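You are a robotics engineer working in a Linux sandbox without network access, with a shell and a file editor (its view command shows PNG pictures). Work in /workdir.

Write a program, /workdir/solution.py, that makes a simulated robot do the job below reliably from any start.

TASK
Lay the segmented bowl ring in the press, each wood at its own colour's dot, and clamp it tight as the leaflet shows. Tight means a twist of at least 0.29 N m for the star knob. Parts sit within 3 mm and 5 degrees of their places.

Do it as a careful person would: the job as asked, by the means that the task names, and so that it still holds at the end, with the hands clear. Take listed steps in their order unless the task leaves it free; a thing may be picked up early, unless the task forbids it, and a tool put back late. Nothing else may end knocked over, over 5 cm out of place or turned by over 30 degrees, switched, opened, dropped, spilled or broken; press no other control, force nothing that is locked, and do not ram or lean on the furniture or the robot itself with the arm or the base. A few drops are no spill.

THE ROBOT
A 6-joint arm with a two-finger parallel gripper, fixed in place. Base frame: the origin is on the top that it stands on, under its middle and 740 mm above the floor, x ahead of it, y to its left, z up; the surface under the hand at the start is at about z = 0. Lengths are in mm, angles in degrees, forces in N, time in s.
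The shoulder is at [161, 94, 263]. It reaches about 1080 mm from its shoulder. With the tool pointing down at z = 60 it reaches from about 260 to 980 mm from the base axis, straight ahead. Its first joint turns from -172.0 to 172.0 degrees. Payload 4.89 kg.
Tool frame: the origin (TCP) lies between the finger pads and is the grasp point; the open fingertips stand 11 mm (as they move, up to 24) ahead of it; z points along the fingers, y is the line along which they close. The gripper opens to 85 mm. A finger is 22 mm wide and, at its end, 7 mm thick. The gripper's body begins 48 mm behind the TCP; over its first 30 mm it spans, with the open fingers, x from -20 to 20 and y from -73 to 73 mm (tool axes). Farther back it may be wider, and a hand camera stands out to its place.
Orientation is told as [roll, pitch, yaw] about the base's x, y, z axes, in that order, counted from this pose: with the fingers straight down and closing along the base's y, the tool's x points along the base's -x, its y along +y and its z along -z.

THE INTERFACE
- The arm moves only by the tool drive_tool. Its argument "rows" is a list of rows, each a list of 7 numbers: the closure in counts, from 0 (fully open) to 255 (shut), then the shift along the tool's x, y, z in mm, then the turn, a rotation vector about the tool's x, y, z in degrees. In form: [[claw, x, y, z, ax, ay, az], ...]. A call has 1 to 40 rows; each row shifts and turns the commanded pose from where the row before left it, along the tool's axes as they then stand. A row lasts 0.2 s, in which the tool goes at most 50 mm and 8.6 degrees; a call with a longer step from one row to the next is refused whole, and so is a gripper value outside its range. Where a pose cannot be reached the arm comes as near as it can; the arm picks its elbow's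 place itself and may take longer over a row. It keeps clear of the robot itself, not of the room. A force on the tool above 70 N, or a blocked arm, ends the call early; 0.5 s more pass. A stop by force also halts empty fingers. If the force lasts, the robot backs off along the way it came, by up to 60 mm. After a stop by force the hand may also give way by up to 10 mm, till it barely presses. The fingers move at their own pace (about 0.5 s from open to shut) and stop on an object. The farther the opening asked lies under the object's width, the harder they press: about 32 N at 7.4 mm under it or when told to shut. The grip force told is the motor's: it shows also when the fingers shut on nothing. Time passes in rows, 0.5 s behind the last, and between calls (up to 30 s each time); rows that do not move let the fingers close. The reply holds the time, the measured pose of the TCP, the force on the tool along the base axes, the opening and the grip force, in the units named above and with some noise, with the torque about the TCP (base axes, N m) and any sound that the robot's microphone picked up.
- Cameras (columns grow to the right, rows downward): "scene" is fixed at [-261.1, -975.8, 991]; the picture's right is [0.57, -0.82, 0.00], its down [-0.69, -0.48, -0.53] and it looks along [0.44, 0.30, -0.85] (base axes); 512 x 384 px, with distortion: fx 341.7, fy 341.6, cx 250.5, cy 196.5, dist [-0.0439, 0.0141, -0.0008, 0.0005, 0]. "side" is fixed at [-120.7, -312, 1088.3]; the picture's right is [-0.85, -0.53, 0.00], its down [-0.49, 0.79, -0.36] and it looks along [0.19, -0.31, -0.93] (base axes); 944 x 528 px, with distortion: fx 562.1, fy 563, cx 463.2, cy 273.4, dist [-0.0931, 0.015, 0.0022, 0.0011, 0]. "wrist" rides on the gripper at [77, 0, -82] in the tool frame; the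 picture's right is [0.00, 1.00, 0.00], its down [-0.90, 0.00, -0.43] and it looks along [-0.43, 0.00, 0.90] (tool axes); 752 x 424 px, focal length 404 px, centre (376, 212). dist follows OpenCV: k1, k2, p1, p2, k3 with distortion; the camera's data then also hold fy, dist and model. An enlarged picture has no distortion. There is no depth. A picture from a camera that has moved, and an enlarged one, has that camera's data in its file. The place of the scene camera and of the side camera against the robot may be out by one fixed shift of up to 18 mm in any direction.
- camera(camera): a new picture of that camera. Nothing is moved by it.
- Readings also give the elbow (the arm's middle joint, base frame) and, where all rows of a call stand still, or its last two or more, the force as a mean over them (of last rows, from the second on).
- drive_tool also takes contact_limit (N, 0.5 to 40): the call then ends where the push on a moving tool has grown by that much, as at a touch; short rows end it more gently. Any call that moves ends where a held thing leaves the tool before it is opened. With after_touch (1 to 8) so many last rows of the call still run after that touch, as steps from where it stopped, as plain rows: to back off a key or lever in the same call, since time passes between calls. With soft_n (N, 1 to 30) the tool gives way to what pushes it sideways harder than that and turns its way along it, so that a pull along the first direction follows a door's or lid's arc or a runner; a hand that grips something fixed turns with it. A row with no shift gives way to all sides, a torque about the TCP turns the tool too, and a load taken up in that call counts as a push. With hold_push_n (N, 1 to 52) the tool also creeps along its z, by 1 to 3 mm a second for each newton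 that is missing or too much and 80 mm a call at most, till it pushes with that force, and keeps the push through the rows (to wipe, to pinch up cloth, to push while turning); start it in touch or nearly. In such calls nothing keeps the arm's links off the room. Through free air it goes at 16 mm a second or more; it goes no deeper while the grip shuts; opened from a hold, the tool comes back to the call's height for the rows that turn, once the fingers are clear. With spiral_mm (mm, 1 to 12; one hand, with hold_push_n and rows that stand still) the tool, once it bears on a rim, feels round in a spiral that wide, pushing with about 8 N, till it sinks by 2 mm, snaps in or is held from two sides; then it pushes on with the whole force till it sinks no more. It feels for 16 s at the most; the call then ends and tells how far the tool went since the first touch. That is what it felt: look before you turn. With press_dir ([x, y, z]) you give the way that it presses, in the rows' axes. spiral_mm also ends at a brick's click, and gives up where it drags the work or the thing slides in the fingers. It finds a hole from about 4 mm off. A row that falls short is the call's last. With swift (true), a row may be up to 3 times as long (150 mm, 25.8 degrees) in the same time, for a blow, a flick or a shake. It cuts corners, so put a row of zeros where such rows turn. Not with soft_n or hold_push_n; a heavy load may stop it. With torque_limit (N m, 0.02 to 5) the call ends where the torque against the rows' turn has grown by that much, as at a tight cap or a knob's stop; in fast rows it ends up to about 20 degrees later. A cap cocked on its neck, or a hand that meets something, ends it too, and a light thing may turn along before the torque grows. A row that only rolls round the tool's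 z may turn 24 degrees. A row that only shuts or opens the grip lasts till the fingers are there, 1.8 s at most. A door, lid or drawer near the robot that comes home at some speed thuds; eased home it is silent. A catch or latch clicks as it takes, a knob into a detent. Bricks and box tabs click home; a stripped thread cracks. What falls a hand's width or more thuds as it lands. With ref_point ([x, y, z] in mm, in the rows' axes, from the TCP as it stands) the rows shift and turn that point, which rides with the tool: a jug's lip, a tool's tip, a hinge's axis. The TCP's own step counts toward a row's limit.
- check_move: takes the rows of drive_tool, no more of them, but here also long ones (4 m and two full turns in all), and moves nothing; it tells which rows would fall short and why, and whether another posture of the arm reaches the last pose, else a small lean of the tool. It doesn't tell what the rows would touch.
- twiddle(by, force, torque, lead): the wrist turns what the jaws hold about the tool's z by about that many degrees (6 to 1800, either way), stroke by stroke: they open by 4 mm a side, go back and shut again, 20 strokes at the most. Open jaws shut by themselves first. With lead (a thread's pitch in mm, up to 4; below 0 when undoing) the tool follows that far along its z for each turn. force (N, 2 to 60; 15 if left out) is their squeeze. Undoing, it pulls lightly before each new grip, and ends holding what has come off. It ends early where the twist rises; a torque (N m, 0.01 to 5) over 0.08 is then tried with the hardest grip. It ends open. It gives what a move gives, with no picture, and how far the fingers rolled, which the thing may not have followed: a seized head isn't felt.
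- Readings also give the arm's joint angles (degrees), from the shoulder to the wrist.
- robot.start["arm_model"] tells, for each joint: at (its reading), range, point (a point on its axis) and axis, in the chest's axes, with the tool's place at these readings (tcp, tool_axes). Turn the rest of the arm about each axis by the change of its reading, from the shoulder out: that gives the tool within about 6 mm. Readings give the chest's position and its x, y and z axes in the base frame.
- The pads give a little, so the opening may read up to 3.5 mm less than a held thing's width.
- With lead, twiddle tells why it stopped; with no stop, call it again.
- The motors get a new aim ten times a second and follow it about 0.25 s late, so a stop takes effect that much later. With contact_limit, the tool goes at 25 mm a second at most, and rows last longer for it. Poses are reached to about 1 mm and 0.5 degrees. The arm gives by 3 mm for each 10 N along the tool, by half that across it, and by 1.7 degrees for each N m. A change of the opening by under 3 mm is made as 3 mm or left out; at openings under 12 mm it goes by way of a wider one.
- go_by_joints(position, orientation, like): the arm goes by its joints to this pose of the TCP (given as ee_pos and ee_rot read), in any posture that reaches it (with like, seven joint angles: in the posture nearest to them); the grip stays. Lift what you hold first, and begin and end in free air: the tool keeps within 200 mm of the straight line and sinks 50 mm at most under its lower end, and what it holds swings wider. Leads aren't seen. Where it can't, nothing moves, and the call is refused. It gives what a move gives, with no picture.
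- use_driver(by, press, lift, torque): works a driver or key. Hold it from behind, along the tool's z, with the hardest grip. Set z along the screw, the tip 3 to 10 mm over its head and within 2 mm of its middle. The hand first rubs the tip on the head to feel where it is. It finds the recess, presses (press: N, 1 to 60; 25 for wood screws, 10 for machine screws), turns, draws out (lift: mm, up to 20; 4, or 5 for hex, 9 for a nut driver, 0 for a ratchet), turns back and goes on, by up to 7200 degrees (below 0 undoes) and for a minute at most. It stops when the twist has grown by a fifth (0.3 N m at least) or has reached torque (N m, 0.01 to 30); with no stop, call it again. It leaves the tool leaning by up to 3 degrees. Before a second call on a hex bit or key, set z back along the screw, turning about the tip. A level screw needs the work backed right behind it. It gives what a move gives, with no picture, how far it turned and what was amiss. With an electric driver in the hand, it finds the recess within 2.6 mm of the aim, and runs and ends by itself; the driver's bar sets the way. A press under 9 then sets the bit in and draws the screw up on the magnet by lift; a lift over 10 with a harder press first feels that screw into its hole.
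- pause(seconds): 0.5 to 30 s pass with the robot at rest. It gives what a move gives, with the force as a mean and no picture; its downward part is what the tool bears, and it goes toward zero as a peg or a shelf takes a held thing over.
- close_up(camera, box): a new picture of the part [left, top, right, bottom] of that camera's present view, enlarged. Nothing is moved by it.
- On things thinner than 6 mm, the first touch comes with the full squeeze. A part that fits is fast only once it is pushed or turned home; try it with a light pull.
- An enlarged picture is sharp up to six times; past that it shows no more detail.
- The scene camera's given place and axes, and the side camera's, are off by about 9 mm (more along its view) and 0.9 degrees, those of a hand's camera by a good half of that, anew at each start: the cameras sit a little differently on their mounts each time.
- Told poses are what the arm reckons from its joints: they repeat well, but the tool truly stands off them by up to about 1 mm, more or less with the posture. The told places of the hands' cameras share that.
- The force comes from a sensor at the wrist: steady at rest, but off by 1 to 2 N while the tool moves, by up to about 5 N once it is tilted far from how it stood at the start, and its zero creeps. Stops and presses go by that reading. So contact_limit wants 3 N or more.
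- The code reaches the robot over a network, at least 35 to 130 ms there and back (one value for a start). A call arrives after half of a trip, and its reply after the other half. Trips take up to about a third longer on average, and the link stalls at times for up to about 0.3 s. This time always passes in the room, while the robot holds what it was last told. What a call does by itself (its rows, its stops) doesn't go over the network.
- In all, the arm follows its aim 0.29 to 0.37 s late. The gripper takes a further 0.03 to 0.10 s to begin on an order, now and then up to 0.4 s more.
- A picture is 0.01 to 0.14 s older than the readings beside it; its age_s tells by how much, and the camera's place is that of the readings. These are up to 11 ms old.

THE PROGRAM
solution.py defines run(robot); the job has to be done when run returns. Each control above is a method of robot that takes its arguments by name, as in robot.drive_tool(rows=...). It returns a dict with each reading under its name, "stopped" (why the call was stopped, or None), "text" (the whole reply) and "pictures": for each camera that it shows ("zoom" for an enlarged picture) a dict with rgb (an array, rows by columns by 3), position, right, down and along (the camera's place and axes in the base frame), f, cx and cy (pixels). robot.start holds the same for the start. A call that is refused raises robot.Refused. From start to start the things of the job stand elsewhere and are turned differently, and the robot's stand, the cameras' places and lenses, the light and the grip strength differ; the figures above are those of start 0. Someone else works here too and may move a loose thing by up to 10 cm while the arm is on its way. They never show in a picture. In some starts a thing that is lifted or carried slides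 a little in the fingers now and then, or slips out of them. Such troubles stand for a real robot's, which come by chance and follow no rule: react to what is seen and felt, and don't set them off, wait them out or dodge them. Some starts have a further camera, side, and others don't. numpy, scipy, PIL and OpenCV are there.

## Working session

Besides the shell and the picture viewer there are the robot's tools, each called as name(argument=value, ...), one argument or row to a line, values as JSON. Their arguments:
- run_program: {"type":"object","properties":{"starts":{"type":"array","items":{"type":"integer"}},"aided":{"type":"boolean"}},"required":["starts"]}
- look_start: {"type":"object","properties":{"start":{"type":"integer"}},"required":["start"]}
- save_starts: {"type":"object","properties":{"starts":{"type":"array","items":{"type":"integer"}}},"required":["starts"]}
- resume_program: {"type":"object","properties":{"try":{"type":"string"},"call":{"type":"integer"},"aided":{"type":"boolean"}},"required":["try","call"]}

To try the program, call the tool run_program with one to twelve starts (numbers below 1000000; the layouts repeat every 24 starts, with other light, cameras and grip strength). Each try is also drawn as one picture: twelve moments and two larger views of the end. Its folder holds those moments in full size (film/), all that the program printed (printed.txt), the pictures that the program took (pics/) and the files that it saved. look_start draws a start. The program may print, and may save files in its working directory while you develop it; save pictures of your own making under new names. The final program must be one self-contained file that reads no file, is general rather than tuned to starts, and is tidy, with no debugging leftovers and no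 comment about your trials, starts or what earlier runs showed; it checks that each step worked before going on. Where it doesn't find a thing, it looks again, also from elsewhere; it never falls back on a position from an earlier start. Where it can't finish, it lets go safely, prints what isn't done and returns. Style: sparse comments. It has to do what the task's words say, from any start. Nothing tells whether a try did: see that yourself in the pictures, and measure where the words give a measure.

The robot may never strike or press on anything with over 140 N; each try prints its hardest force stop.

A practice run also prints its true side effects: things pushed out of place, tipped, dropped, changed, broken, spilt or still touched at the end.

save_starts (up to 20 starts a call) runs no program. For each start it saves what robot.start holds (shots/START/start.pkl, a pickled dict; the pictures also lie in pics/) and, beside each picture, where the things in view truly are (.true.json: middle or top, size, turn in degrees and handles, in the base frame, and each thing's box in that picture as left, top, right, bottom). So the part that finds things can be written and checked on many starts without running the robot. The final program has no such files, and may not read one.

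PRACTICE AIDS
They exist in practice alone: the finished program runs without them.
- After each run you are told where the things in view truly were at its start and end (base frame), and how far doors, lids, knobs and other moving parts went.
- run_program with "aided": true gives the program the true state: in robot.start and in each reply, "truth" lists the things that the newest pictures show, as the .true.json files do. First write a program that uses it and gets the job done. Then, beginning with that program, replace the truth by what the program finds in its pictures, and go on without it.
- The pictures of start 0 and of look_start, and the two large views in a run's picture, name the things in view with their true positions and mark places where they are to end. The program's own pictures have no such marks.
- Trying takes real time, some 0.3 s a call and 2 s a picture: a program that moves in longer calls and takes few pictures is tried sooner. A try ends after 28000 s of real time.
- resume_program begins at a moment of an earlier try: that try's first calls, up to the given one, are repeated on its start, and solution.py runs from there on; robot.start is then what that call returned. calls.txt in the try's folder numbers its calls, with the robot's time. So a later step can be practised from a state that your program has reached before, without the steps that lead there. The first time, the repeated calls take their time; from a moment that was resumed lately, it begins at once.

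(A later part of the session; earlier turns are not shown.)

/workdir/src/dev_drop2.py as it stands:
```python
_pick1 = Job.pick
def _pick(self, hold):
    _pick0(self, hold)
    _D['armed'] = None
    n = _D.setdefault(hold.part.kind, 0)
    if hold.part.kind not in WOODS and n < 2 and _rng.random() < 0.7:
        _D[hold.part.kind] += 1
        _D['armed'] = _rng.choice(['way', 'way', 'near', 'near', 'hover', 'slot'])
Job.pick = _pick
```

run_program(
  starts=[59,71,72,73,74,81],
  aided=true,
)

```text
start 59: the program ran to its end; ended at 39 s after 30 calls; force stops 0; side effects: none; picture: runs/025_start59/film.png
truly, at the start (base frame, mm): maple segment middle [146.0, -704.0, 11.0], turned 163.0 degrees; walnut segment middle [27.0, -736.0, 11.0], turned -96.0 degrees; maple segment middle [368.0, -716.0, 11.0], turned 15.0 degrees; padauk segment middle [443.0, -682.0, 11.0], turned -121.0 degrees; maple segment middle [281.0, -723.0, 11.0], turned -18.0 degrees; walnut segment middle [282.0, -980.0, 11.0], turned -41.0 degrees; maple segment middle [336.0, -826.0, 11.0], turned 17.0 degrees; padauk segment middle [46.0, -647.0, 11.0], turned 10.0 degrees; maple segment middle [222.0, -703.0, 11.0], turned -5.0 degrees; walnut segment middle [219.0, -874.0, 11.0], turned 141.0 degrees; maple segment middle [489.0, -882.0, 11.0], turned -117.0 degrees; padauk segment middle [184.0, -794.0, 11.0], turned 13.0 degrees; pressure disc middle [303.0, -339.0, 16.0], turned -163.0 degrees; steel collar middle [56.0, -551.0, 5.0], turned -107.0 degrees; star knob middle [154.0, -246.0, 12.0], turned 79.0 degrees; segment press leaflet middle [540.0, -432.0, 133.0], turned -91.0 degrees
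truly, at the end (base frame, mm): maple segment middle [146.0, -704.0, 11.0], turned 163.0 degrees; walnut segment middle [27.0, -736.0, 11.0], turned -96.0 degrees; maple segment middle [368.0, -716.0, 11.0], turned 15.0 degrees; padauk segment middle [443.0, -682.0, 11.0], turned -121.0 degrees; maple segment middle [281.0, -723.0, 11.0], turned -18.0 degrees; walnut segment middle [282.0, -980.0, 11.0], turned -41.0 degrees; maple segment middle [336.0, -826.0, 11.0], turned 17.0 degrees; padauk segment middle [46.0, -647.0, 11.0], turned 10.0 degrees; maple segment middle [222.0, -703.0, 11.0], turned -5.0 degrees; walnut segment middle [219.0, -874.0, 11.0], turned 141.0 degrees; maple segment middle [489.0, -882.0, 11.0], turned -117.0 degrees; padauk segment middle [184.0, -794.0, 11.0], turned 13.0 degrees; pressure disc middle [303.0, -339.0, 16.0], turned -163.0 degrees; steel collar middle [56.0, -551.0, 5.0], turned -107.0 degrees; star knob middle [154.0, -246.0, 12.0], turned 79.0 degrees; green pencil middle [289.0, -65.0, 86.0], turned 90.0 degrees
Stopped: the leaflet, which the hand has to keep clear of, can't be made out. Not done: 3 x padauk, 3 x walnut, 6 x maple, 1 x disc, 1 x collar, 1 x knob, the tightening.
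end: tight=False placed=0 t=39s calls=30 pics=9 cpu=5

start 71: the program ran to its end; ended at 748 s after 535 calls; force stops 0; side effects: none; picture: runs/025_start71/film.png
truly, at the start (base frame, mm): maple segment middle [206.0, -771.0, 11.0], turned -15.0 degrees; walnut segment middle [-33.0, -679.0, 11.0], turned 52.0 degrees; maple segment middle [357.0, -834.0, 11.0], turned 146.0 degrees; padauk segment middle [382.0, -690.0, 11.0], turned 73.0 degrees; maple segment middle [317.0, -714.0, 11.0], turned -2.0 degrees; walnut segment middle [285.0, -964.0, 11.0], turned 6.0 degrees; maple segment middle [280.0, -786.0, 11.0], turned 13.0 degrees; padauk segment middle [7.0, -610.0, 11.0], turned -59.0 degrees; maple segment middle [147.0, -706.0, 11.0], turned 46.0 degrees; walnut segment middle [138.0, -778.0, 11.0], turned -120.0 degrees; maple segment middle [194.0, -986.0, 11.0], turned 118.0 degrees; padauk segment middle [279.0, -872.0, 11.0], turned -6.0 degrees; pressure disc middle [275.0, -205.0, 16.0], turned -13.0 degrees; steel collar middle [170.0, -364.0, 5.0], turned -131.0 degrees; star knob middle [15.0, -441.0, 12.0], turned 21.0 degrees
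truly, at the end (base frame, mm): maple segment middle [251.0, -613.0, 29.0], turned -89.0 degrees; walnut segment middle [286.0, -477.0, 29.0], turned 61.0 degrees; maple segment middle [187.0, -505.0, 29.0], turned 150.0 degrees; padauk segment middle [323.0, -540.0, 29.0], turned 0.0 degrees; maple segment middle [313.0, -577.0, 29.0], turned -30.0 degrees; walnut segment middle [177.0, -541.0, 29.0], turned -179.0 degrees; maple segment middle [313.0, -503.0, 29.0], turned 31.0 degrees; padauk segment middle [214.0, -604.0, 29.0], turned -119.0 degrees; maple segment middle [250.0, -466.0, 29.0], turned 90.0 degrees; walnut segment middle [287.0, -603.0, 29.0], turned -60.0 degrees; maple segment middle [188.0, -577.0, 29.0], turned -149.0 degrees; padauk segment middle [213.0, -477.0, 29.0], turned 121.0 degrees; pressure disc middle [251.0, -540.0, 56.0], turned -13.0 degrees; steel collar middle [250.0, -540.0, 77.0], turned -122.0 degrees; star knob middle [18.0, -422.0, 25.0], turned 20.0 degrees
maple: the part wasn't gripped
disc: the part slipped out
collar: the part slipped out
collar: no collar part can be reached
knob: the part slipped out
Stopped: there is no free spot for the knob part. Not done: 1 x knob, the tightening.
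end: tight=False placed=14 t=748s calls=535 pics=78 cpu=161

start 72: the program ran to its end; ended at 815 s after 505 calls; force stops 0; side effects: none; picture: runs/025_start72/film.png
truly, at the start (base frame, mm): maple segment middle [205.0, -798.0, 11.0], turned 91.0 degrees; walnut segment middle [71.0, -793.0, 11.0], turned 58.0 degrees; maple segment middle [336.0, -869.0, 11.0], turned -129.0 degrees; padauk segment middle [398.0, -715.0, 11.0], turned 105.0 degrees; maple segment middle [271.0, -719.0, 11.0], turned -178.0 degrees; walnut segment middle [284.0, -807.0, 11.0], turned 71.0 degrees; maple segment middle [389.0, -798.0, 11.0], turned -158.0 degrees; padauk segment middle [87.0, -716.0, 11.0], turned -65.0 degrees; maple segment middle [184.0, -731.0, 11.0], turned -90.0 degrees; walnut segment middle [29.0, -858.0, 11.0], turned -34.0 degrees; maple segment middle [473.0, -935.0, 11.0], turned -59.0 degrees; padauk segment middle [200.0, -970.0, 11.0], turned -156.0 degrees; pressure disc middle [322.0, -314.0, 16.0], turned 84.0 degrees; steel collar middle [45.0, -597.0, 5.0], turned 79.0 degrees; star knob middle [109.0, -242.0, 12.0], turned -113.0 degrees
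truly, at the end (base frame, mm): maple segment middle [250.0, -467.0, 29.0], turned 90.0 degrees; walnut segment middle [177.0, -540.0, 29.0], turned 180.0 degrees; maple segment middle [313.0, -577.0, 29.0], turned -30.0 degrees; padauk segment middle [214.0, -477.0, 29.0], turned 120.0 degrees; maple segment middle [187.0, -576.0, 29.0], turned -150.0 degrees; walnut segment middle [287.0, -477.0, 29.0], turned 60.0 degrees; maple segment middle [187.0, -503.0, 29.0], turned 150.0 degrees; padauk segment middle [214.0, -603.0, 29.0], turned -120.0 degrees; maple segment middle [250.0, -613.0, 29.0], turned -90.0 degrees; walnut segment middle [286.0, -603.0, 29.0], turned -60.0 degrees; maple segment middle [313.0, -504.0, 29.0], turned 30.0 degrees; padauk segment middle [323.0, -541.0, 29.0], turned 0.0 degrees; pressure disc middle [277.0, -399.0, 38.0], turned 67.0 degrees; steel collar middle [45.0, -597.0, 5.0], turned 79.0 degrees; star knob middle [109.0, -242.0, 12.0], turned -113.0 degrees; green pencil middle [369.0, -65.0, 86.0], turned 90.0 degrees
padauk: the part wasn't gripped
disc: the part slipped out
Stopped: no disc part can be found. Not done: 1 x disc, 1 x collar, 1 x knob, the tightening.
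end: tight=False placed=12 t=815s calls=505 pics=92 cpu=223

start 73: the program ran to its end; ended at 952 s after 554 calls; force stops 0; side effects: none; picture: runs/025_start73/film.png
truly, at the start (base frame, mm): maple segment middle [277.0, -713.0, 11.0], turned 13.0 degrees; walnut segment middle [185.0, -708.0, 11.0], turned -157.0 degrees; maple segment middle [350.0, -798.0, 11.0], turned 91.0 degrees; padauk segment middle [365.0, -635.0, 11.0], turned 115.0 degrees; maple segment middle [306.0, -579.0, 11.0], turned 80.0 degrees; walnut segment middle [282.0, -783.0, 11.0], turned -180.0 degrees; maple segment middle [385.0, -697.0, 11.0], turned 21.0 degrees; padauk segment middle [132.0, -514.0, 11.0], turned 92.0 degrees; maple segment middle [176.0, -599.0, 11.0], turned 39.0 degrees; walnut segment middle [272.0, -897.0, 11.0], turned 165.0 degrees; maple segment middle [525.0, -801.0, 11.0], turned 31.0 degrees; padauk segment middle [223.0, -790.0, 11.0], turned -18.0 degrees; pressure disc middle [375.0, -115.0, 16.0], turned 76.0 degrees; steel collar middle [123.0, -425.0, 5.0], turned -56.0 degrees; star knob middle [72.0, -274.0, 12.0], turned -127.0 degrees
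truly, at the end (base frame, mm): maple segment middle [363.0, -477.0, 29.0], turned -31.0 degrees; walnut segment middle [336.0, -504.0, 29.0], turned -60.0 degrees; maple segment middle [238.0, -403.0, 29.0], turned 150.0 degrees; padauk segment middle [373.0, -441.0, 29.0], turned -1.0 degrees; maple segment middle [237.0, -476.0, 29.0], turned -150.0 degrees; walnut segment middle [228.0, -439.0, 29.0], turned 180.0 degrees; maple segment middle [363.0, -404.0, 29.0], turned 30.0 degrees; padauk segment middle [264.0, -377.0, 29.0], turned 120.0 degrees; maple segment middle [301.0, -367.0, 29.0], turned 89.0 degrees; walnut segment middle [337.0, -377.0, 29.0], turned 60.0 degrees; maple segment middle [299.0, -513.0, 29.0], turned -90.0 degrees; padauk segment middle [263.0, -503.0, 29.0], turned -120.0 degrees; pressure disc middle [300.0, -440.0, 56.0], turned 17.0 degrees; steel collar middle [300.0, -440.0, 77.0], turned -23.0 degrees; star knob middle [300.0, -440.0, 94.0], turned -35.0 degrees; segment press leaflet middle [591.0, -440.0, 133.0], turned -90.0 degrees
maple: the part wasn't gripped
disc: the part slipped out
collar: the part slipped out
knob: the part slipped out
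knob: the part slipped out
end: tight=True placed=15 t=952s calls=554 pics=81 cpu=206

start 74: the program ran to its end; ended at 795 s after 509 calls; force stops 0; side effects: none; picture: runs/025_start74/film.png
truly, at the start (base frame, mm): maple segment middle [165.0, -867.0, 11.0], turned -19.0 degrees; walnut segment middle [50.0, -764.0, 11.0], turned 77.0 degrees; maple segment middle [416.0, -856.0, 11.0], turned 166.0 degrees; padauk segment middle [388.0, -769.0, 11.0], turned -64.0 degrees; maple segment middle [267.0, -776.0, 11.0], turned -123.0 degrees; walnut segment middle [254.0, -963.0, 11.0], turned -29.0 degrees; maple segment middle [260.0, -855.0, 11.0], turned 11.0 degrees; padauk segment middle [47.0, -698.0, 11.0], turned 38.0 degrees; maple segment middle [206.0, -783.0, 11.0], turned 4.0 degrees; walnut segment middle [184.0, -988.0, 11.0], turned 107.0 degrees; maple segment middle [351.0, -835.0, 11.0], turned 91.0 degrees; padauk segment middle [314.0, -941.0, 11.0], turned -25.0 degrees; pressure disc middle [297.0, -256.0, 16.0], turned 95.0 degrees; steel collar middle [48.0, -520.0, 5.0], turned -57.0 degrees; star knob middle [77.0, -447.0, 12.0], turned -119.0 degrees
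truly, at the end (base frame, mm): maple segment middle [187.0, -627.0, 29.0], turned -150.0 degrees; walnut segment middle [178.0, -591.0, 29.0], turned 180.0 degrees; maple segment middle [187.0, -553.0, 29.0], turned 150.0 degrees; padauk segment middle [214.0, -654.0, 29.0], turned -120.0 degrees; maple segment middle [251.0, -663.0, 29.0], turned -90.0 degrees; walnut segment middle [287.0, -653.0, 29.0], turned -60.0 degrees; maple segment middle [313.0, -554.0, 29.0], turned 30.0 degrees; padauk segment middle [214.0, -527.0, 29.0], turned 120.0 degrees; maple segment middle [313.0, -627.0, 29.0], turned -30.0 degrees; walnut segment middle [287.0, -527.0, 29.0], turned 60.0 degrees; maple segment middle [251.0, -517.0, 29.0], turned 90.0 degrees; padauk segment middle [323.0, -590.0, 29.0], turned 0.0 degrees; pressure disc middle [250.0, -590.0, 56.0], turned 92.0 degrees; steel collar middle [250.0, -591.0, 77.0], turned -28.0 degrees; star knob middle [250.0, -590.0, 94.0], turned -134.0 degrees; segment press leaflet middle [541.0, -590.0, 133.0], turned -90.0 degrees
disc: the part slipped out
knob: the part slipped out
end: tight=True placed=15 t=795s calls=509 pics=79 cpu=145

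start 81: the program ran to its end; ended at 862 s after 504 calls; force stops 0; side effects: sr knob on the floor; picture: runs/025_start81/film.png
truly, at the start (base frame, mm): maple segment middle [746.0, -435.0, 11.0], turned 69.0 degrees; walnut segment middle [654.0, -516.0, 11.0], turned -106.0 degrees; maple segment middle [850.0, -339.0, 11.0], turned 36.0 degrees; padauk segment middle [817.0, -277.0, 11.0], turned -160.0 degrees; maple segment middle [673.0, -412.0, 11.0], turned -125.0 degrees; walnut segment middle [761.0, -534.0, 11.0], turned 25.0 degrees; maple segment middle [792.0, -380.0, 11.0], turned -104.0 degrees; padauk segment middle [605.0, -447.0, 11.0], turned 34.0 degrees; maple segment middle [729.0, -337.0, 11.0], turned 44.0 degrees; walnut segment middle [935.0, -541.0, 11.0], turned 0.0 degrees; maple segment middle [951.0, -343.0, 11.0], turned 1.0 degrees; padauk segment middle [811.0, -506.0, 11.0], turned -139.0 degrees; pressure disc middle [488.0, 28.0, 16.0], turned 58.0 degrees; steel collar middle [642.0, -15.0, 5.0], turned -170.0 degrees; star knob middle [535.0, -404.0, 12.0], turned 169.0 degrees
truly, at the end (base frame, mm): maple segment middle [578.0, -153.0, 29.0], turned 135.0 degrees; walnut segment middle [577.0, -257.0, 29.0], turned -135.0 degrees; maple segment middle [650.0, -135.0, 29.0], turned 75.0 degrees; padauk segment middle [558.0, -186.0, 29.0], turned 165.0 degrees; maple segment middle [610.0, -276.0, 29.0], turned -105.0 degrees; walnut segment middle [700.0, -224.0, 29.0], turned -15.0 degrees; maple segment middle [680.0, -258.0, 29.0], turned -44.0 degrees; padauk segment middle [682.0, -154.0, 29.0], turned 45.0 degrees; maple segment middle [700.0, -186.0, 29.0], turned 15.0 degrees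; walnut segment middle [612.0, -134.0, 29.0], turned 105.0 degrees; maple segment middle [559.0, -224.0, 29.0], turned -165.0 degrees; padauk segment middle [647.0, -276.0, 29.0], turned -75.0 degrees; pressure disc middle [630.0, -206.0, 56.0], turned 29.0 degrees; steel collar middle [630.0, -205.0, 77.0], turned -179.0 degrees; star knob middle [-1030.0, -1016.0, -715.0], turned 11.0 degrees; green pencil middle [377.0, 215.0, 86.0], turned 135.0 degrees
collar: the part slipped out
collar: the part slipped out
knob: the part slipped out
Stopped: no knob part can be found. Not done: 1 x knob, the tightening.
end: tight=False placed=14 t=862s calls=504 pics=105 cpu=176
```

```bash
cd /workdir; ls; ls src tmp; wc -l src/*; cat build.sh; cat runs/025_start59/log.txt | head -50; ls runs/025_start59
```

```text
__pycache__
base.py
build.sh
explore1.py
explore2.py
explore3.py
pics
runs
shots
solution.py
src
start0
tmp
src:
a_geom.py
b_arm.py
c_view.py
d_press.py
dev_drop.py
dev_drop2.py
dev_gather.py
dev_rec.py
dev_try1.py
dev_try2.py
dev_try3.py
e_parts.py
f_room.py
g_hold.py
h_job.py

tmp:
_all.py
a.png
cal.pkl
cal1.npy
cal1.py
cal2.py
e1.py
e2.py
e3.py
e4.py
e5.py
e6.py
ed.py
geo1.py
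lay.py
layouts.pkl
lg.sh
lib.py
m_scene_0.png
m_scene_12.png
m_side_0.png
m_side_12.png
m_side_18.png
m_side_6.png
meas.py
mont.py
o1.txt
o2.txt
probe.py
sh.py
sheet.py
t1.py
t10.py
t11.py
t12.py
t13.py
t2.py
t20.py
t20w.py
t21.py
t22.py
t23.py
t24.py
t25.py
t26.py
t27.py
t28.py
t29.py
t3.py
t30.py
t31.py
t32.py
t33.py
t34.py
t35.py
t36.py
t37.py
t4.py
t5.py
t6.py
t7.py
t8.py
t9.py
top.py
top_0.png
top_12.png
worlds.pkl
   96 src/a_geom.py
  165 src/b_arm.py
  109 src/c_view.py
  108 src/d_press.py
   32 src/dev_drop.py
    9 src/dev_drop2.py
   50 src/dev_gather.py
   94 src/dev_rec.py
   60 src/dev_try1.py
   27 src/dev_try2.py
   17 src/dev_try3.py
  254 src/e_parts.py
  238 src/f_room.py
  145 src/g_hold.py
  393 src/h_job.py
 1797 total
#!/bin/sh
cd /workdir
case "$1" in
  final) cat src/[a-z]_*.py > solution.py;;
  drop) cat src/[a-z]_*.py src/dev_rec.py src/dev_drop.py > solution.py;;
  drop2) cat src/[a-z]_*.py src/dev_rec.py src/dev_drop.py src/dev_drop2.py > solution.py;;
  *) cat src/[a-z]_*.py src/dev_rec.py > solution.py;;
esac
python -m py_compile solution.py && wc -l solution.py
[5 6s] look 1 look_at_find_press_work
[8 10s] look 2 look_at_measure_press_find_press
[11 14s] look 3 look_at_measure_press_find_press
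[14 18s] look 4 look_at_measure_press_find_press
[17 22s] look 5 look_at_measure_press_find_press
[17 22s] measure_press -> True [ 249.2 -540.     0. ] 0.28 [3.63, 1.04, -2.34, 0.4, 0.1, -0.0] ['padauk', 'maple', 'walnut', 'maple', 'padauk', 'maple', 'walnut', 'maple', 'padauk', 'maple', 'walnut', 'maple']
[17 22s] find_press -> None 
[20 25s] look 6 look_at_survey_work
[23 28s] look 7 look_at_survey_work
[26 34s] look 8 look_at_survey_work
[29 37s] look 9 look_at_survey_work
[29 37s] survey raised Trouble("the leaflet, which the hand has to keep clear of, can't be made out")
calls.txt
film
film.png
known.pkl
log.txt
pics
printed.txt
solution.py
v_001.pkl
v_002.pkl
v_003.pkl
v_004.pkl
v_005.pkl
v_006.pkl
v_007.pkl
v_008.pkl
v_009.pkl
```

```bash
cd /workdir; cat src/a_geom.py src/b_arm.py src/c_view.py
```

```text
"""Lays a segmented ring in its press and clamps it. Lengths in mm, angles in degrees."""
from contextlib import suppress
from dataclasses import dataclass, replace
from functools import lru_cache
from itertools import islice, product

import cv2
import numpy as np
from scipy.ndimage import map_coordinates, maximum_filter
from scipy.optimize import least_squares
from scipy.spatial.transform import Rotation

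UP = np.array([0.0, 0.0, 1.0])
TOOL_DOWN = np.diag([-1.0, 1.0, -1.0])
LENS_AT = np.array([77.0, 0.0, -81.8])
LENS_AXES = np.array([[0, -0.903, -0.4297], [1, 0, 0], [0, -0.4297, 0.903]])
ARM_GIVE, ARM_RADIUS = 0.3, 49.0

PLATE_HALF, PLATE_TOP, FENCE_TOP = 120.0, 18.0, 24.0
DOT_CIRCLE, DOT_RADIUS, SLOT_CIRCLE = 108.0, 8.7, 72.75
ROD_RADIUS, ROD_TOP, ROD_PITCH = 5.0, 101.0, 1.5
SEG_DEPTH, SEG_LONG, SEG_SHORT, SEG_HEIGHT = 24.0, 45.1, 32.2, 22.0
LEAFLET_WIDTH, LEAFLET_HEIGHT, LEAFLET_RUN, LEAFLET_DEPTH = 420.0, 265.0, 135.0, 193.0
CLUTTER_HEIGHT = 180.0
STACK = {"disc": 56.0, "collar": 77.0, "knob": 104.0}  # where their middles come to rest on the rod
KNOB_HOME, TWIST = 94.0, 0.45
HOVER, LIFT, MARGIN, SEATED = 70.0, 36.0, 10.0, 1.4
WORK_SPAN = 450.0  # how far from the press, towards the robot, the job's parts are looked for


class Trouble(Exception):
    """A step that can't be finished."""


class Setback(Exception):
    """A try that failed and can be made again."""


def unit(v):
    return v / np.linalg.norm(v, axis=-1, keepdims=True)


def dot(a, b):
    return np.sum(a * b, axis=-1)


def heading(angle):
    a = np.radians(angle)
    return np.stack([np.cos(a), np.sin(a), np.zeros_like(a)], -1)


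def bearing(v):
    return np.degrees(np.arctan2(v[..., 1], v[..., 0]))


def wrap(angle):
    return (angle + 180.0) % 360.0 - 180.0


def turn(rotvec):
    return Rotation.from_rotvec(rotvec, degrees=True).as_matrix()


def turn_between(a, b):
    """Rotation vector, in a's axes, that takes a to b."""
    return Rotation.from_matrix(a.T @ b).as_rotvec(degrees=True)


def at_height(p, z):
    return np.array([p[0], p[1], z], float)


def apart(a, b):
    return float(np.hypot(a[0] - b[0], a[1] - b[1]))


def tool_axes(facing, lean=0.0):
    """The camera's side faces the bearing `facing`; the fingers lean that way by `lean`."""
    out, a = heading(facing), np.radians(lean)
    x = out * np.cos(a) + UP * np.sin(a)
    z = out * np.sin(a) - UP * np.cos(a)
    return np.stack([x, np.cross(z, x), z], -1)


def backed(pose, distance):
    return pose[0] - distance * pose[1][:, 2], pose[1]


def raised(pose, distance):
    return pose[0] + distance * UP, pose[1]


def finger_reach(opening):
    return float(np.interp(opening, [0, 24, 35, 52, 68, 85], [23.7, 23.8, 23.0, 20.4, 16.5, 11.0]))


class Kinematics:
    """Closed-form model of the arm in the posture that it starts in."""

    def __init__(self, start):
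        model = start["arm_model"]
        chest = np.array(start["chest position"], float)
        point, axis = np.array(model["point"]) + chest, np.array(model["axis"])
        side, flat = axis[1], lambda v: np.linalg.norm(v - (v @ axis[1]) * axis[1])
        self.root = point[0]
        self.upper, self.fore = flat(point[3] - point[1]), flat(point[4] - point[3])
        self.offsets = (point[[1, 4, 5]] - point[0]) @ side
        self.knuckle = (point[6] - point[5]) @ axis[5] * np.sign(axis[5] @ np.cross(axis[6], side))
        self.length = (np.array(model["tcp"]) + chest - point[5]) @ axis[6]
        self.roll_limit = model["range"][6][1] - 3.0
        bend = np.radians([model["range"][3][1] - 7.0, model["range"][3][0] + 10.0])
        self.spans = np.sqrt(self.upper**2 + self.fore**2 + 2 * self.upper * self.fore * np.cos(bend))

    def plane(self, p, z):
        wrist = p - self.length * z - self.root
        radius = np.maximum(np.hypot(wrist[..., 0], wrist[..., 1]), self.offsets[2] + 1)
        out = heading(bearing(wrist) - np.degrees(np.arcsin(self.offsets[2] / radius)))
        side = np.cross(UP, out)
        return wrist, out, side, unit(np.cross(z, side))

    def roll(self, p, R):
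        link = self.plane(p, R[..., 2])[3]
        return np.degrees(np.arctan2(dot(R[..., 1], link), -dot(R[..., 0], link)))

    def axes(self, p, z, roll):
        link, a = self.plane(p, z)[3], np.radians(roll)[..., None]
        x = -link * np.cos(a) - np.cross(z, link) * np.sin(a)
        return np.stack([x, np.cross(z, x), z], -1)

    def solve(self, p, R):
        """Whether the poses are in reach, and points along the forearm and the wrist that go with them."""
        wrist, out, side, link = self.plane(p, R[..., 2])
        inner = wrist - self.knuckle * link
        r, h = dot(inner, out), inner[..., 2]
        span = np.hypot(r, h)
        ok = (span > self.spans[0]) & (span < self.spans[1]) & (r > 135)
        ok &= np.abs(self.roll(p, R)) < self.roll_limit
        cos = (self.upper**2 + span**2 - self.fore**2) / (2 * self.upper * np.maximum(span, 1))
        rise = (np.arctan2(h, r) + np.arccos(np.clip(cos, -1, 1)))[..., None]
        elbow = self.upper * (out * np.cos(rise) + UP * np.sin(rise)) + side * self.offsets[1]
        outer = inner + side * (self.offsets[1] - self.offsets[2])
        chain = [(elbow, outer, 10), (outer, inner, 3), (inner, wrist, 3)]
        points = [a + (b - a) * (k + 1) / count for a, b, count in chain for k in range(count)]
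        caps = [outer + 20 * unit(outer - inner), inner - 14 * link, wrist - 20 * R[..., 2]]
        return ok, np.stack(points + caps, -2) + self.root

    def line(self, start, end, step, swing):
        """Poses from start (left out) to end, with the last joint kept within its range."""
        (p0, R0), (p1, R1) = start, end
        roll0, roll1 = self.roll(p0, R0), self.roll(p1, R1)
        count = int(max(np.linalg.norm(p1 - p0) / step, abs(roll1 - roll0) / swing)) + 1
        while True:
            t = np.linspace(0, 1, count + 1)[:, None]
            p = p0 + t * (p1 - p0)
            R = self.axes(p, unit(R0[:, 2] + t * (R1[:, 2] - R0[:, 2])), roll0 + t[:, 0] * (roll1 - roll0))
            most = np.degrees(np.arccos(np.clip(((R[:-1] * R[1:]).sum(axis=(1, 2)).min() - 1) / 2, -1, 1)))
            if most <= swing or count > 400:
                return p[1:], R[1:]
            count = max(count + 1, int(count * most / swing))

    def stops(self, start, points, goal, delay):
        """Poses at the points between start and goal; the tool turns as it goes, the later the greater the delay."""
        p = np.array([start[0], *points, goal[0]])
        gone = np.cumsum(np.linalg.norm(np.diff(p[:, :2], axis=0), axis=1) + 1e-3)
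        t = (gone / gone[-1]) ** delay
        z = unit(start[1][:, 2] + t[:, None] * (goal[1][:, 2] - start[1][:, 2]))
        return list(zip(p[1:], self.axes(p[1:], z, (1 - t) * self.roll(*start) + t * self.roll(*goal))))

    def path(self, stops, step, swing=8.0):
        legs = [self.line(a, b, step, swing) for a, b in zip(stops, stops[1:])]
        return tuple(np.concatenate(part) for part in zip(*legs))


class Arm:
    """Moves the tool to poses in the base frame. `aim` follows the pose that the robot was last told."""

    def __init__(self, robot):
        self.robot = robot
        self.kin = Kinematics(robot.start)
        self.claw, self.opening = 0, 85.0
        self.mount = np.zeros(6)
        self.read(robot.start)
        self.aim = (self.p, self.R)

    def read(self, reply):
        self.p = np.array(reply["ee_pos"], float)
        self.R = Rotation.from_euler("xyz", reply["ee_rot"], degrees=True).as_matrix() @ TOOL_DOWN
        self.width = reply["grip_width"]
        self.force = np.array(reply.get("mean force", reply["wrist_force"]), float)
        self.torque = np.array(reply["torque"], float)
        return reply

    def rows(self, poses):
        return [[self.claw, *(R0.T @ (p1 - p0)).tolist(), *turn_between(R0, R1).tolist()]
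                for (p0, R0), (p1, R1) in zip([self.aim, *poses], poses)]

    def drive(self, poses, **options):
        """Runs through the poses, one a row; returns why it stopped early, if it did."""
        for first in range(0, len(poses), 40):
            batch = poses[first:first + 40]
            stopped = self.read(self.robot.drive_tool(rows=self.rows(batch), **options))["stopped"]
            self.aim = batch[-1]
            off_turn = np.linalg.norm(turn_between(self.aim[1], self.R))
            if stopped or off_turn > 3 or np.linalg.norm(self.p - self.aim[0]) > 8:
                self.aim = (self.p, self.R if off_turn > 0.7 else self.aim[1])
                return stopped or "fell short"
        return None

    def move(self, *stops, step=40.0):
        """A move through free air, where the measured pose tells what the robot aims at."""
        legs = [list(zip(*self.kin.line(a, b, step, 8.0))) for a, b in zip([self.aim, *stops], stops)]
        stopped = self.drive([pose for leg in legs for pose in leg + leg[-1:]])
        shift, twist = self.p - self.aim[0], turn_between(self.aim[1], self.R)
        self.aim = (self.aim[0] + shift * (1.0 if np.linalg.norm(shift) > 1.2 else 0.4),
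                    self.aim[1] @ turn(twist * (1.0 if np.linalg.norm(twist) > 0.6 else 0.3)))
        return stopped

    def settle(self, pose):
        for _ in range(3):
            if np.linalg.norm(self.p - pose[0]) > 0.7 or np.linalg.norm(turn_between(self.R, pose[1])) > 0.5:
                self.move(pose)

    def feel(self, pose, limit=6.0):
        """A slow move that ends at a touch."""
        return self.drive(list(zip(*self.kin.path([self.aim, pose], 4.0))), contact_limit=limit)

    def wiggle(self, push, width):
        """Presses down and feels round in a spiral."""
        self.drive([self.aim] * 3, hold_push_n=push, spiral_mm=width, press_dir=(self.R.T @ -UP).tolist())
        self.aim = (self.p - ARM_GIVE * max(self.force[2], 0.0) * UP, self.R)

    def reaches(self, stops):
        p, R = self.kin.path([self.aim, *stops], 90.0, 25.0)
        keep = np.unique(np.linspace(0, len(p) - 1, 40).round().astype(int))
        try:
            return "fall short" not in self.robot.check_move(rows=self.rows(list(zip(p[keep], R[keep]))))["text"]
        except self.robot.Refused:
            return False

    def roll_by(self, angle, **options):
        p, R = self.aim
        steps = np.linspace(0, angle, int(abs(angle) / 20) + 2)[1:]
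        return self.drive([(p, R @ turn([0, 0, a])) for a in steps], **options)

    def set_opening(self, opening):
        self.opening = opening
        self.claw = int(round(np.interp(opening, [0, 24, 52, 85], [255, 183, 100, 0])))

    def grip(self, opening):
        self.set_opening(opening)
        self.drive([self.aim])
        return self.width

    def look(self):
        picture = self.robot.camera(camera="wrist")["pictures"]["wrist"]
        told = np.array([picture["right"], picture["down"], picture["along"]], float).T
        view = View(picture, (self.p, Rotation.from_matrix(told @ LENS_AXES.T).as_matrix()), self.width)
        view.mount(self.mount).hide_fingers()
        return view


def ramp(x, low, high):
    return np.clip((x - low) / (high - low), 0, 1).astype(np.float32)


def grid(centre, half, pitch, z):
    steps = np.arange(-half, half + pitch / 2, pitch)
    x, y = np.meshgrid(centre[0] + steps, centre[1] + steps, indexing="ij")
    return np.stack([x, y, np.full_like(x, z)], -1)


def ring_mean(image, seen, pitch, inner, outer):
    """Mean of a top view over a ring round every point, and the share of the ring that is seen."""
    n = int(outer / pitch) + 1
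    r = np.hypot(*np.mgrid[-n:n + 1, -n:n + 1]) * pitch
    kernel = ((r >= inner) & (r <= outer)).astype(np.float32)
    kernel /= kernel.sum()
    seen = seen.astype(np.float32)
    share = cv2.filter2D(seen, -1, kernel, borderType=cv2.BORDER_CONSTANT)
    total = cv2.filter2D(image * seen, -1, kernel, borderType=cv2.BORDER_CONSTANT)
    return total / np.maximum(share, 1e-3), share


def peaks(score, least, spacing):
    """Indices of the local maxima above `least`, the highest first."""
    found = np.argwhere((score == maximum_filter(score, spacing)) & (score > least))
    return sorted(map(tuple, found), key=lambda i: -score[i])


class View:
    """A picture with the pose of its camera."""

    def __init__(self, picture, tool=None, opening=None):
        self.rgb = np.asarray(picture["rgb"], np.float32)
        self.focal = np.array([picture["f"], picture.get("fy", picture["f"])])
        self.centre = np.array([picture["cx"], picture["cy"]])
        self.dist = picture.get("dist")
        self.p = np.array(picture["position"], float)
        self.R = np.array([picture["right"], picture["down"], picture["along"]], float).T
        self.tool, self.opening = tool, opening
        smooth = cv2.GaussianBlur(self.rgb, (0, 0), 0.7)
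        self.log = np.log(smooth + 6.0)
        self.smooth = np.dstack([smooth, cv2.GaussianBlur(self.rgb.mean(axis=2), (0, 0), 4.0) + 12.0])
        self.open = np.ones(self.rgb.shape[:2], np.float32)
        self.hues = self.coloured = None

    def mount(self, error):
        p, R = self.tool
        self.p, self.R = p + R @ (LENS_AT + error[:3]), R @ LENS_AXES @ turn(error[3:])
        return self

    def hide(self, corners):
        """Masks what a convex solid with these corners covers."""
        depth = (corners - self.p) @ self.R[:, 2] - 20.0
        cuts = [a + (b - a) * da / (da - db) for a, da in zip(corners, depth) if da > 0
                for b, db in zip(corners, depth) if db <= 0]
        if depth.max() > 0:
            pixels = self.project(np.array([*corners[depth > 0], *cuts]))
            cv2.fillConvexPoly(self.open, cv2.convexHull(pixels.round().astype(np.int32)), 0.0)

    def hide_fingers(self):
        p, R = self.tool
        half, tip = self.opening / 2, finger_reach(self.opening)
        for section in (((-0.5, 1.5), (9, 1.5), (-0.5, -40), (17, -40)), ((5, -8), (15, -8), (5, -50), (30, -50)),
                        ((8, -36), (30, -36), (8, -70), (60, -70))):
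            for side in (1, -1):
                corners = [(x, side * (half + y), tip + z) for x in (-12.5, 13.5) for y, z in section]
                self.hide(p + np.array(corners) @ R.T)

    def tint(self, table):
        """Tells the woods apart by how much redder and yellower than the table they are."""
        soft = np.log(cv2.GaussianBlur(self.rgb, (0, 0), 1.0) + 6.0) - table
        red, yellow = soft[..., 0] - soft[..., 1], soft[..., 1] - soft[..., 2]
        wood = ramp(red + 0.7 * yellow + 0.12 * np.clip(soft[..., 1], -1, 0.5), 0.09, 0.19)
        padauk, dark = ramp(red, 0.38, 0.55), ramp(red - 0.5 * yellow - 0.05 * soft[..., 1], 0.05, 0.13)
        grey = ramp(red, -0.15, -0.1) * (1 - wood)
        self.hues = {"padauk": padauk, "walnut": wood * dark * (1 - padauk), "maple": wood * (1 - dark),
                     "disc": wood, "collar": grey, "knob": grey}
        self.coloured = np.maximum(wood, ramp(np.hypot(red, yellow), 0.25, 0.35))

    def project(self, points):
        q = (points - self.p) @ self.R
        q = q[..., :2] / np.maximum(q[..., 2:], 1.0)
        if self.dist is not None:
            k1, k2, p1, p2, k3 = self.dist
            x, y = np.moveaxis(np.clip(q, -1.5, 1.5), -1, 0)
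            r2 = x * x + y * y
            s = 1 + r2 * (k1 + r2 * (k2 + r2 * k3))
            q = np.stack([x * s + 2 * p1 * x * y + p2 * (r2 + 2 * x * x),
                          y * s + 2 * p2 * x * y + p1 * (r2 + 2 * y * y)], -1)
        return q * self.focal + self.centre

    def scale(self, point):
        """Pixels to the millimetre at a point."""
        return self.focal[0] / max((point - self.p) @ self.R[:, 2], 1.0)

    def at(self, image, pixels):
        """Samples an image between its pixels; outside of it the value is 0."""
        flat = np.asarray(pixels, np.float32).reshape(-1, 2)
        rows = np.pad(flat, ((0, -len(flat) % 512), (0, 0))).reshape(-1, 512, 2)
        values = cv2.remap(image, np.clip(rows, -9, 9999), None, cv2.INTER_LINEAR)
        return values.reshape(-1, *image.shape[2:])[:len(flat)].reshape(np.shape(pixels)[:-1] + image.shape[2:])

    def sample(self, image, points):
        return self.at(image, self.project(points))

    def sees(self, points):
        return self.sample(self.open, points) > 0.99
```

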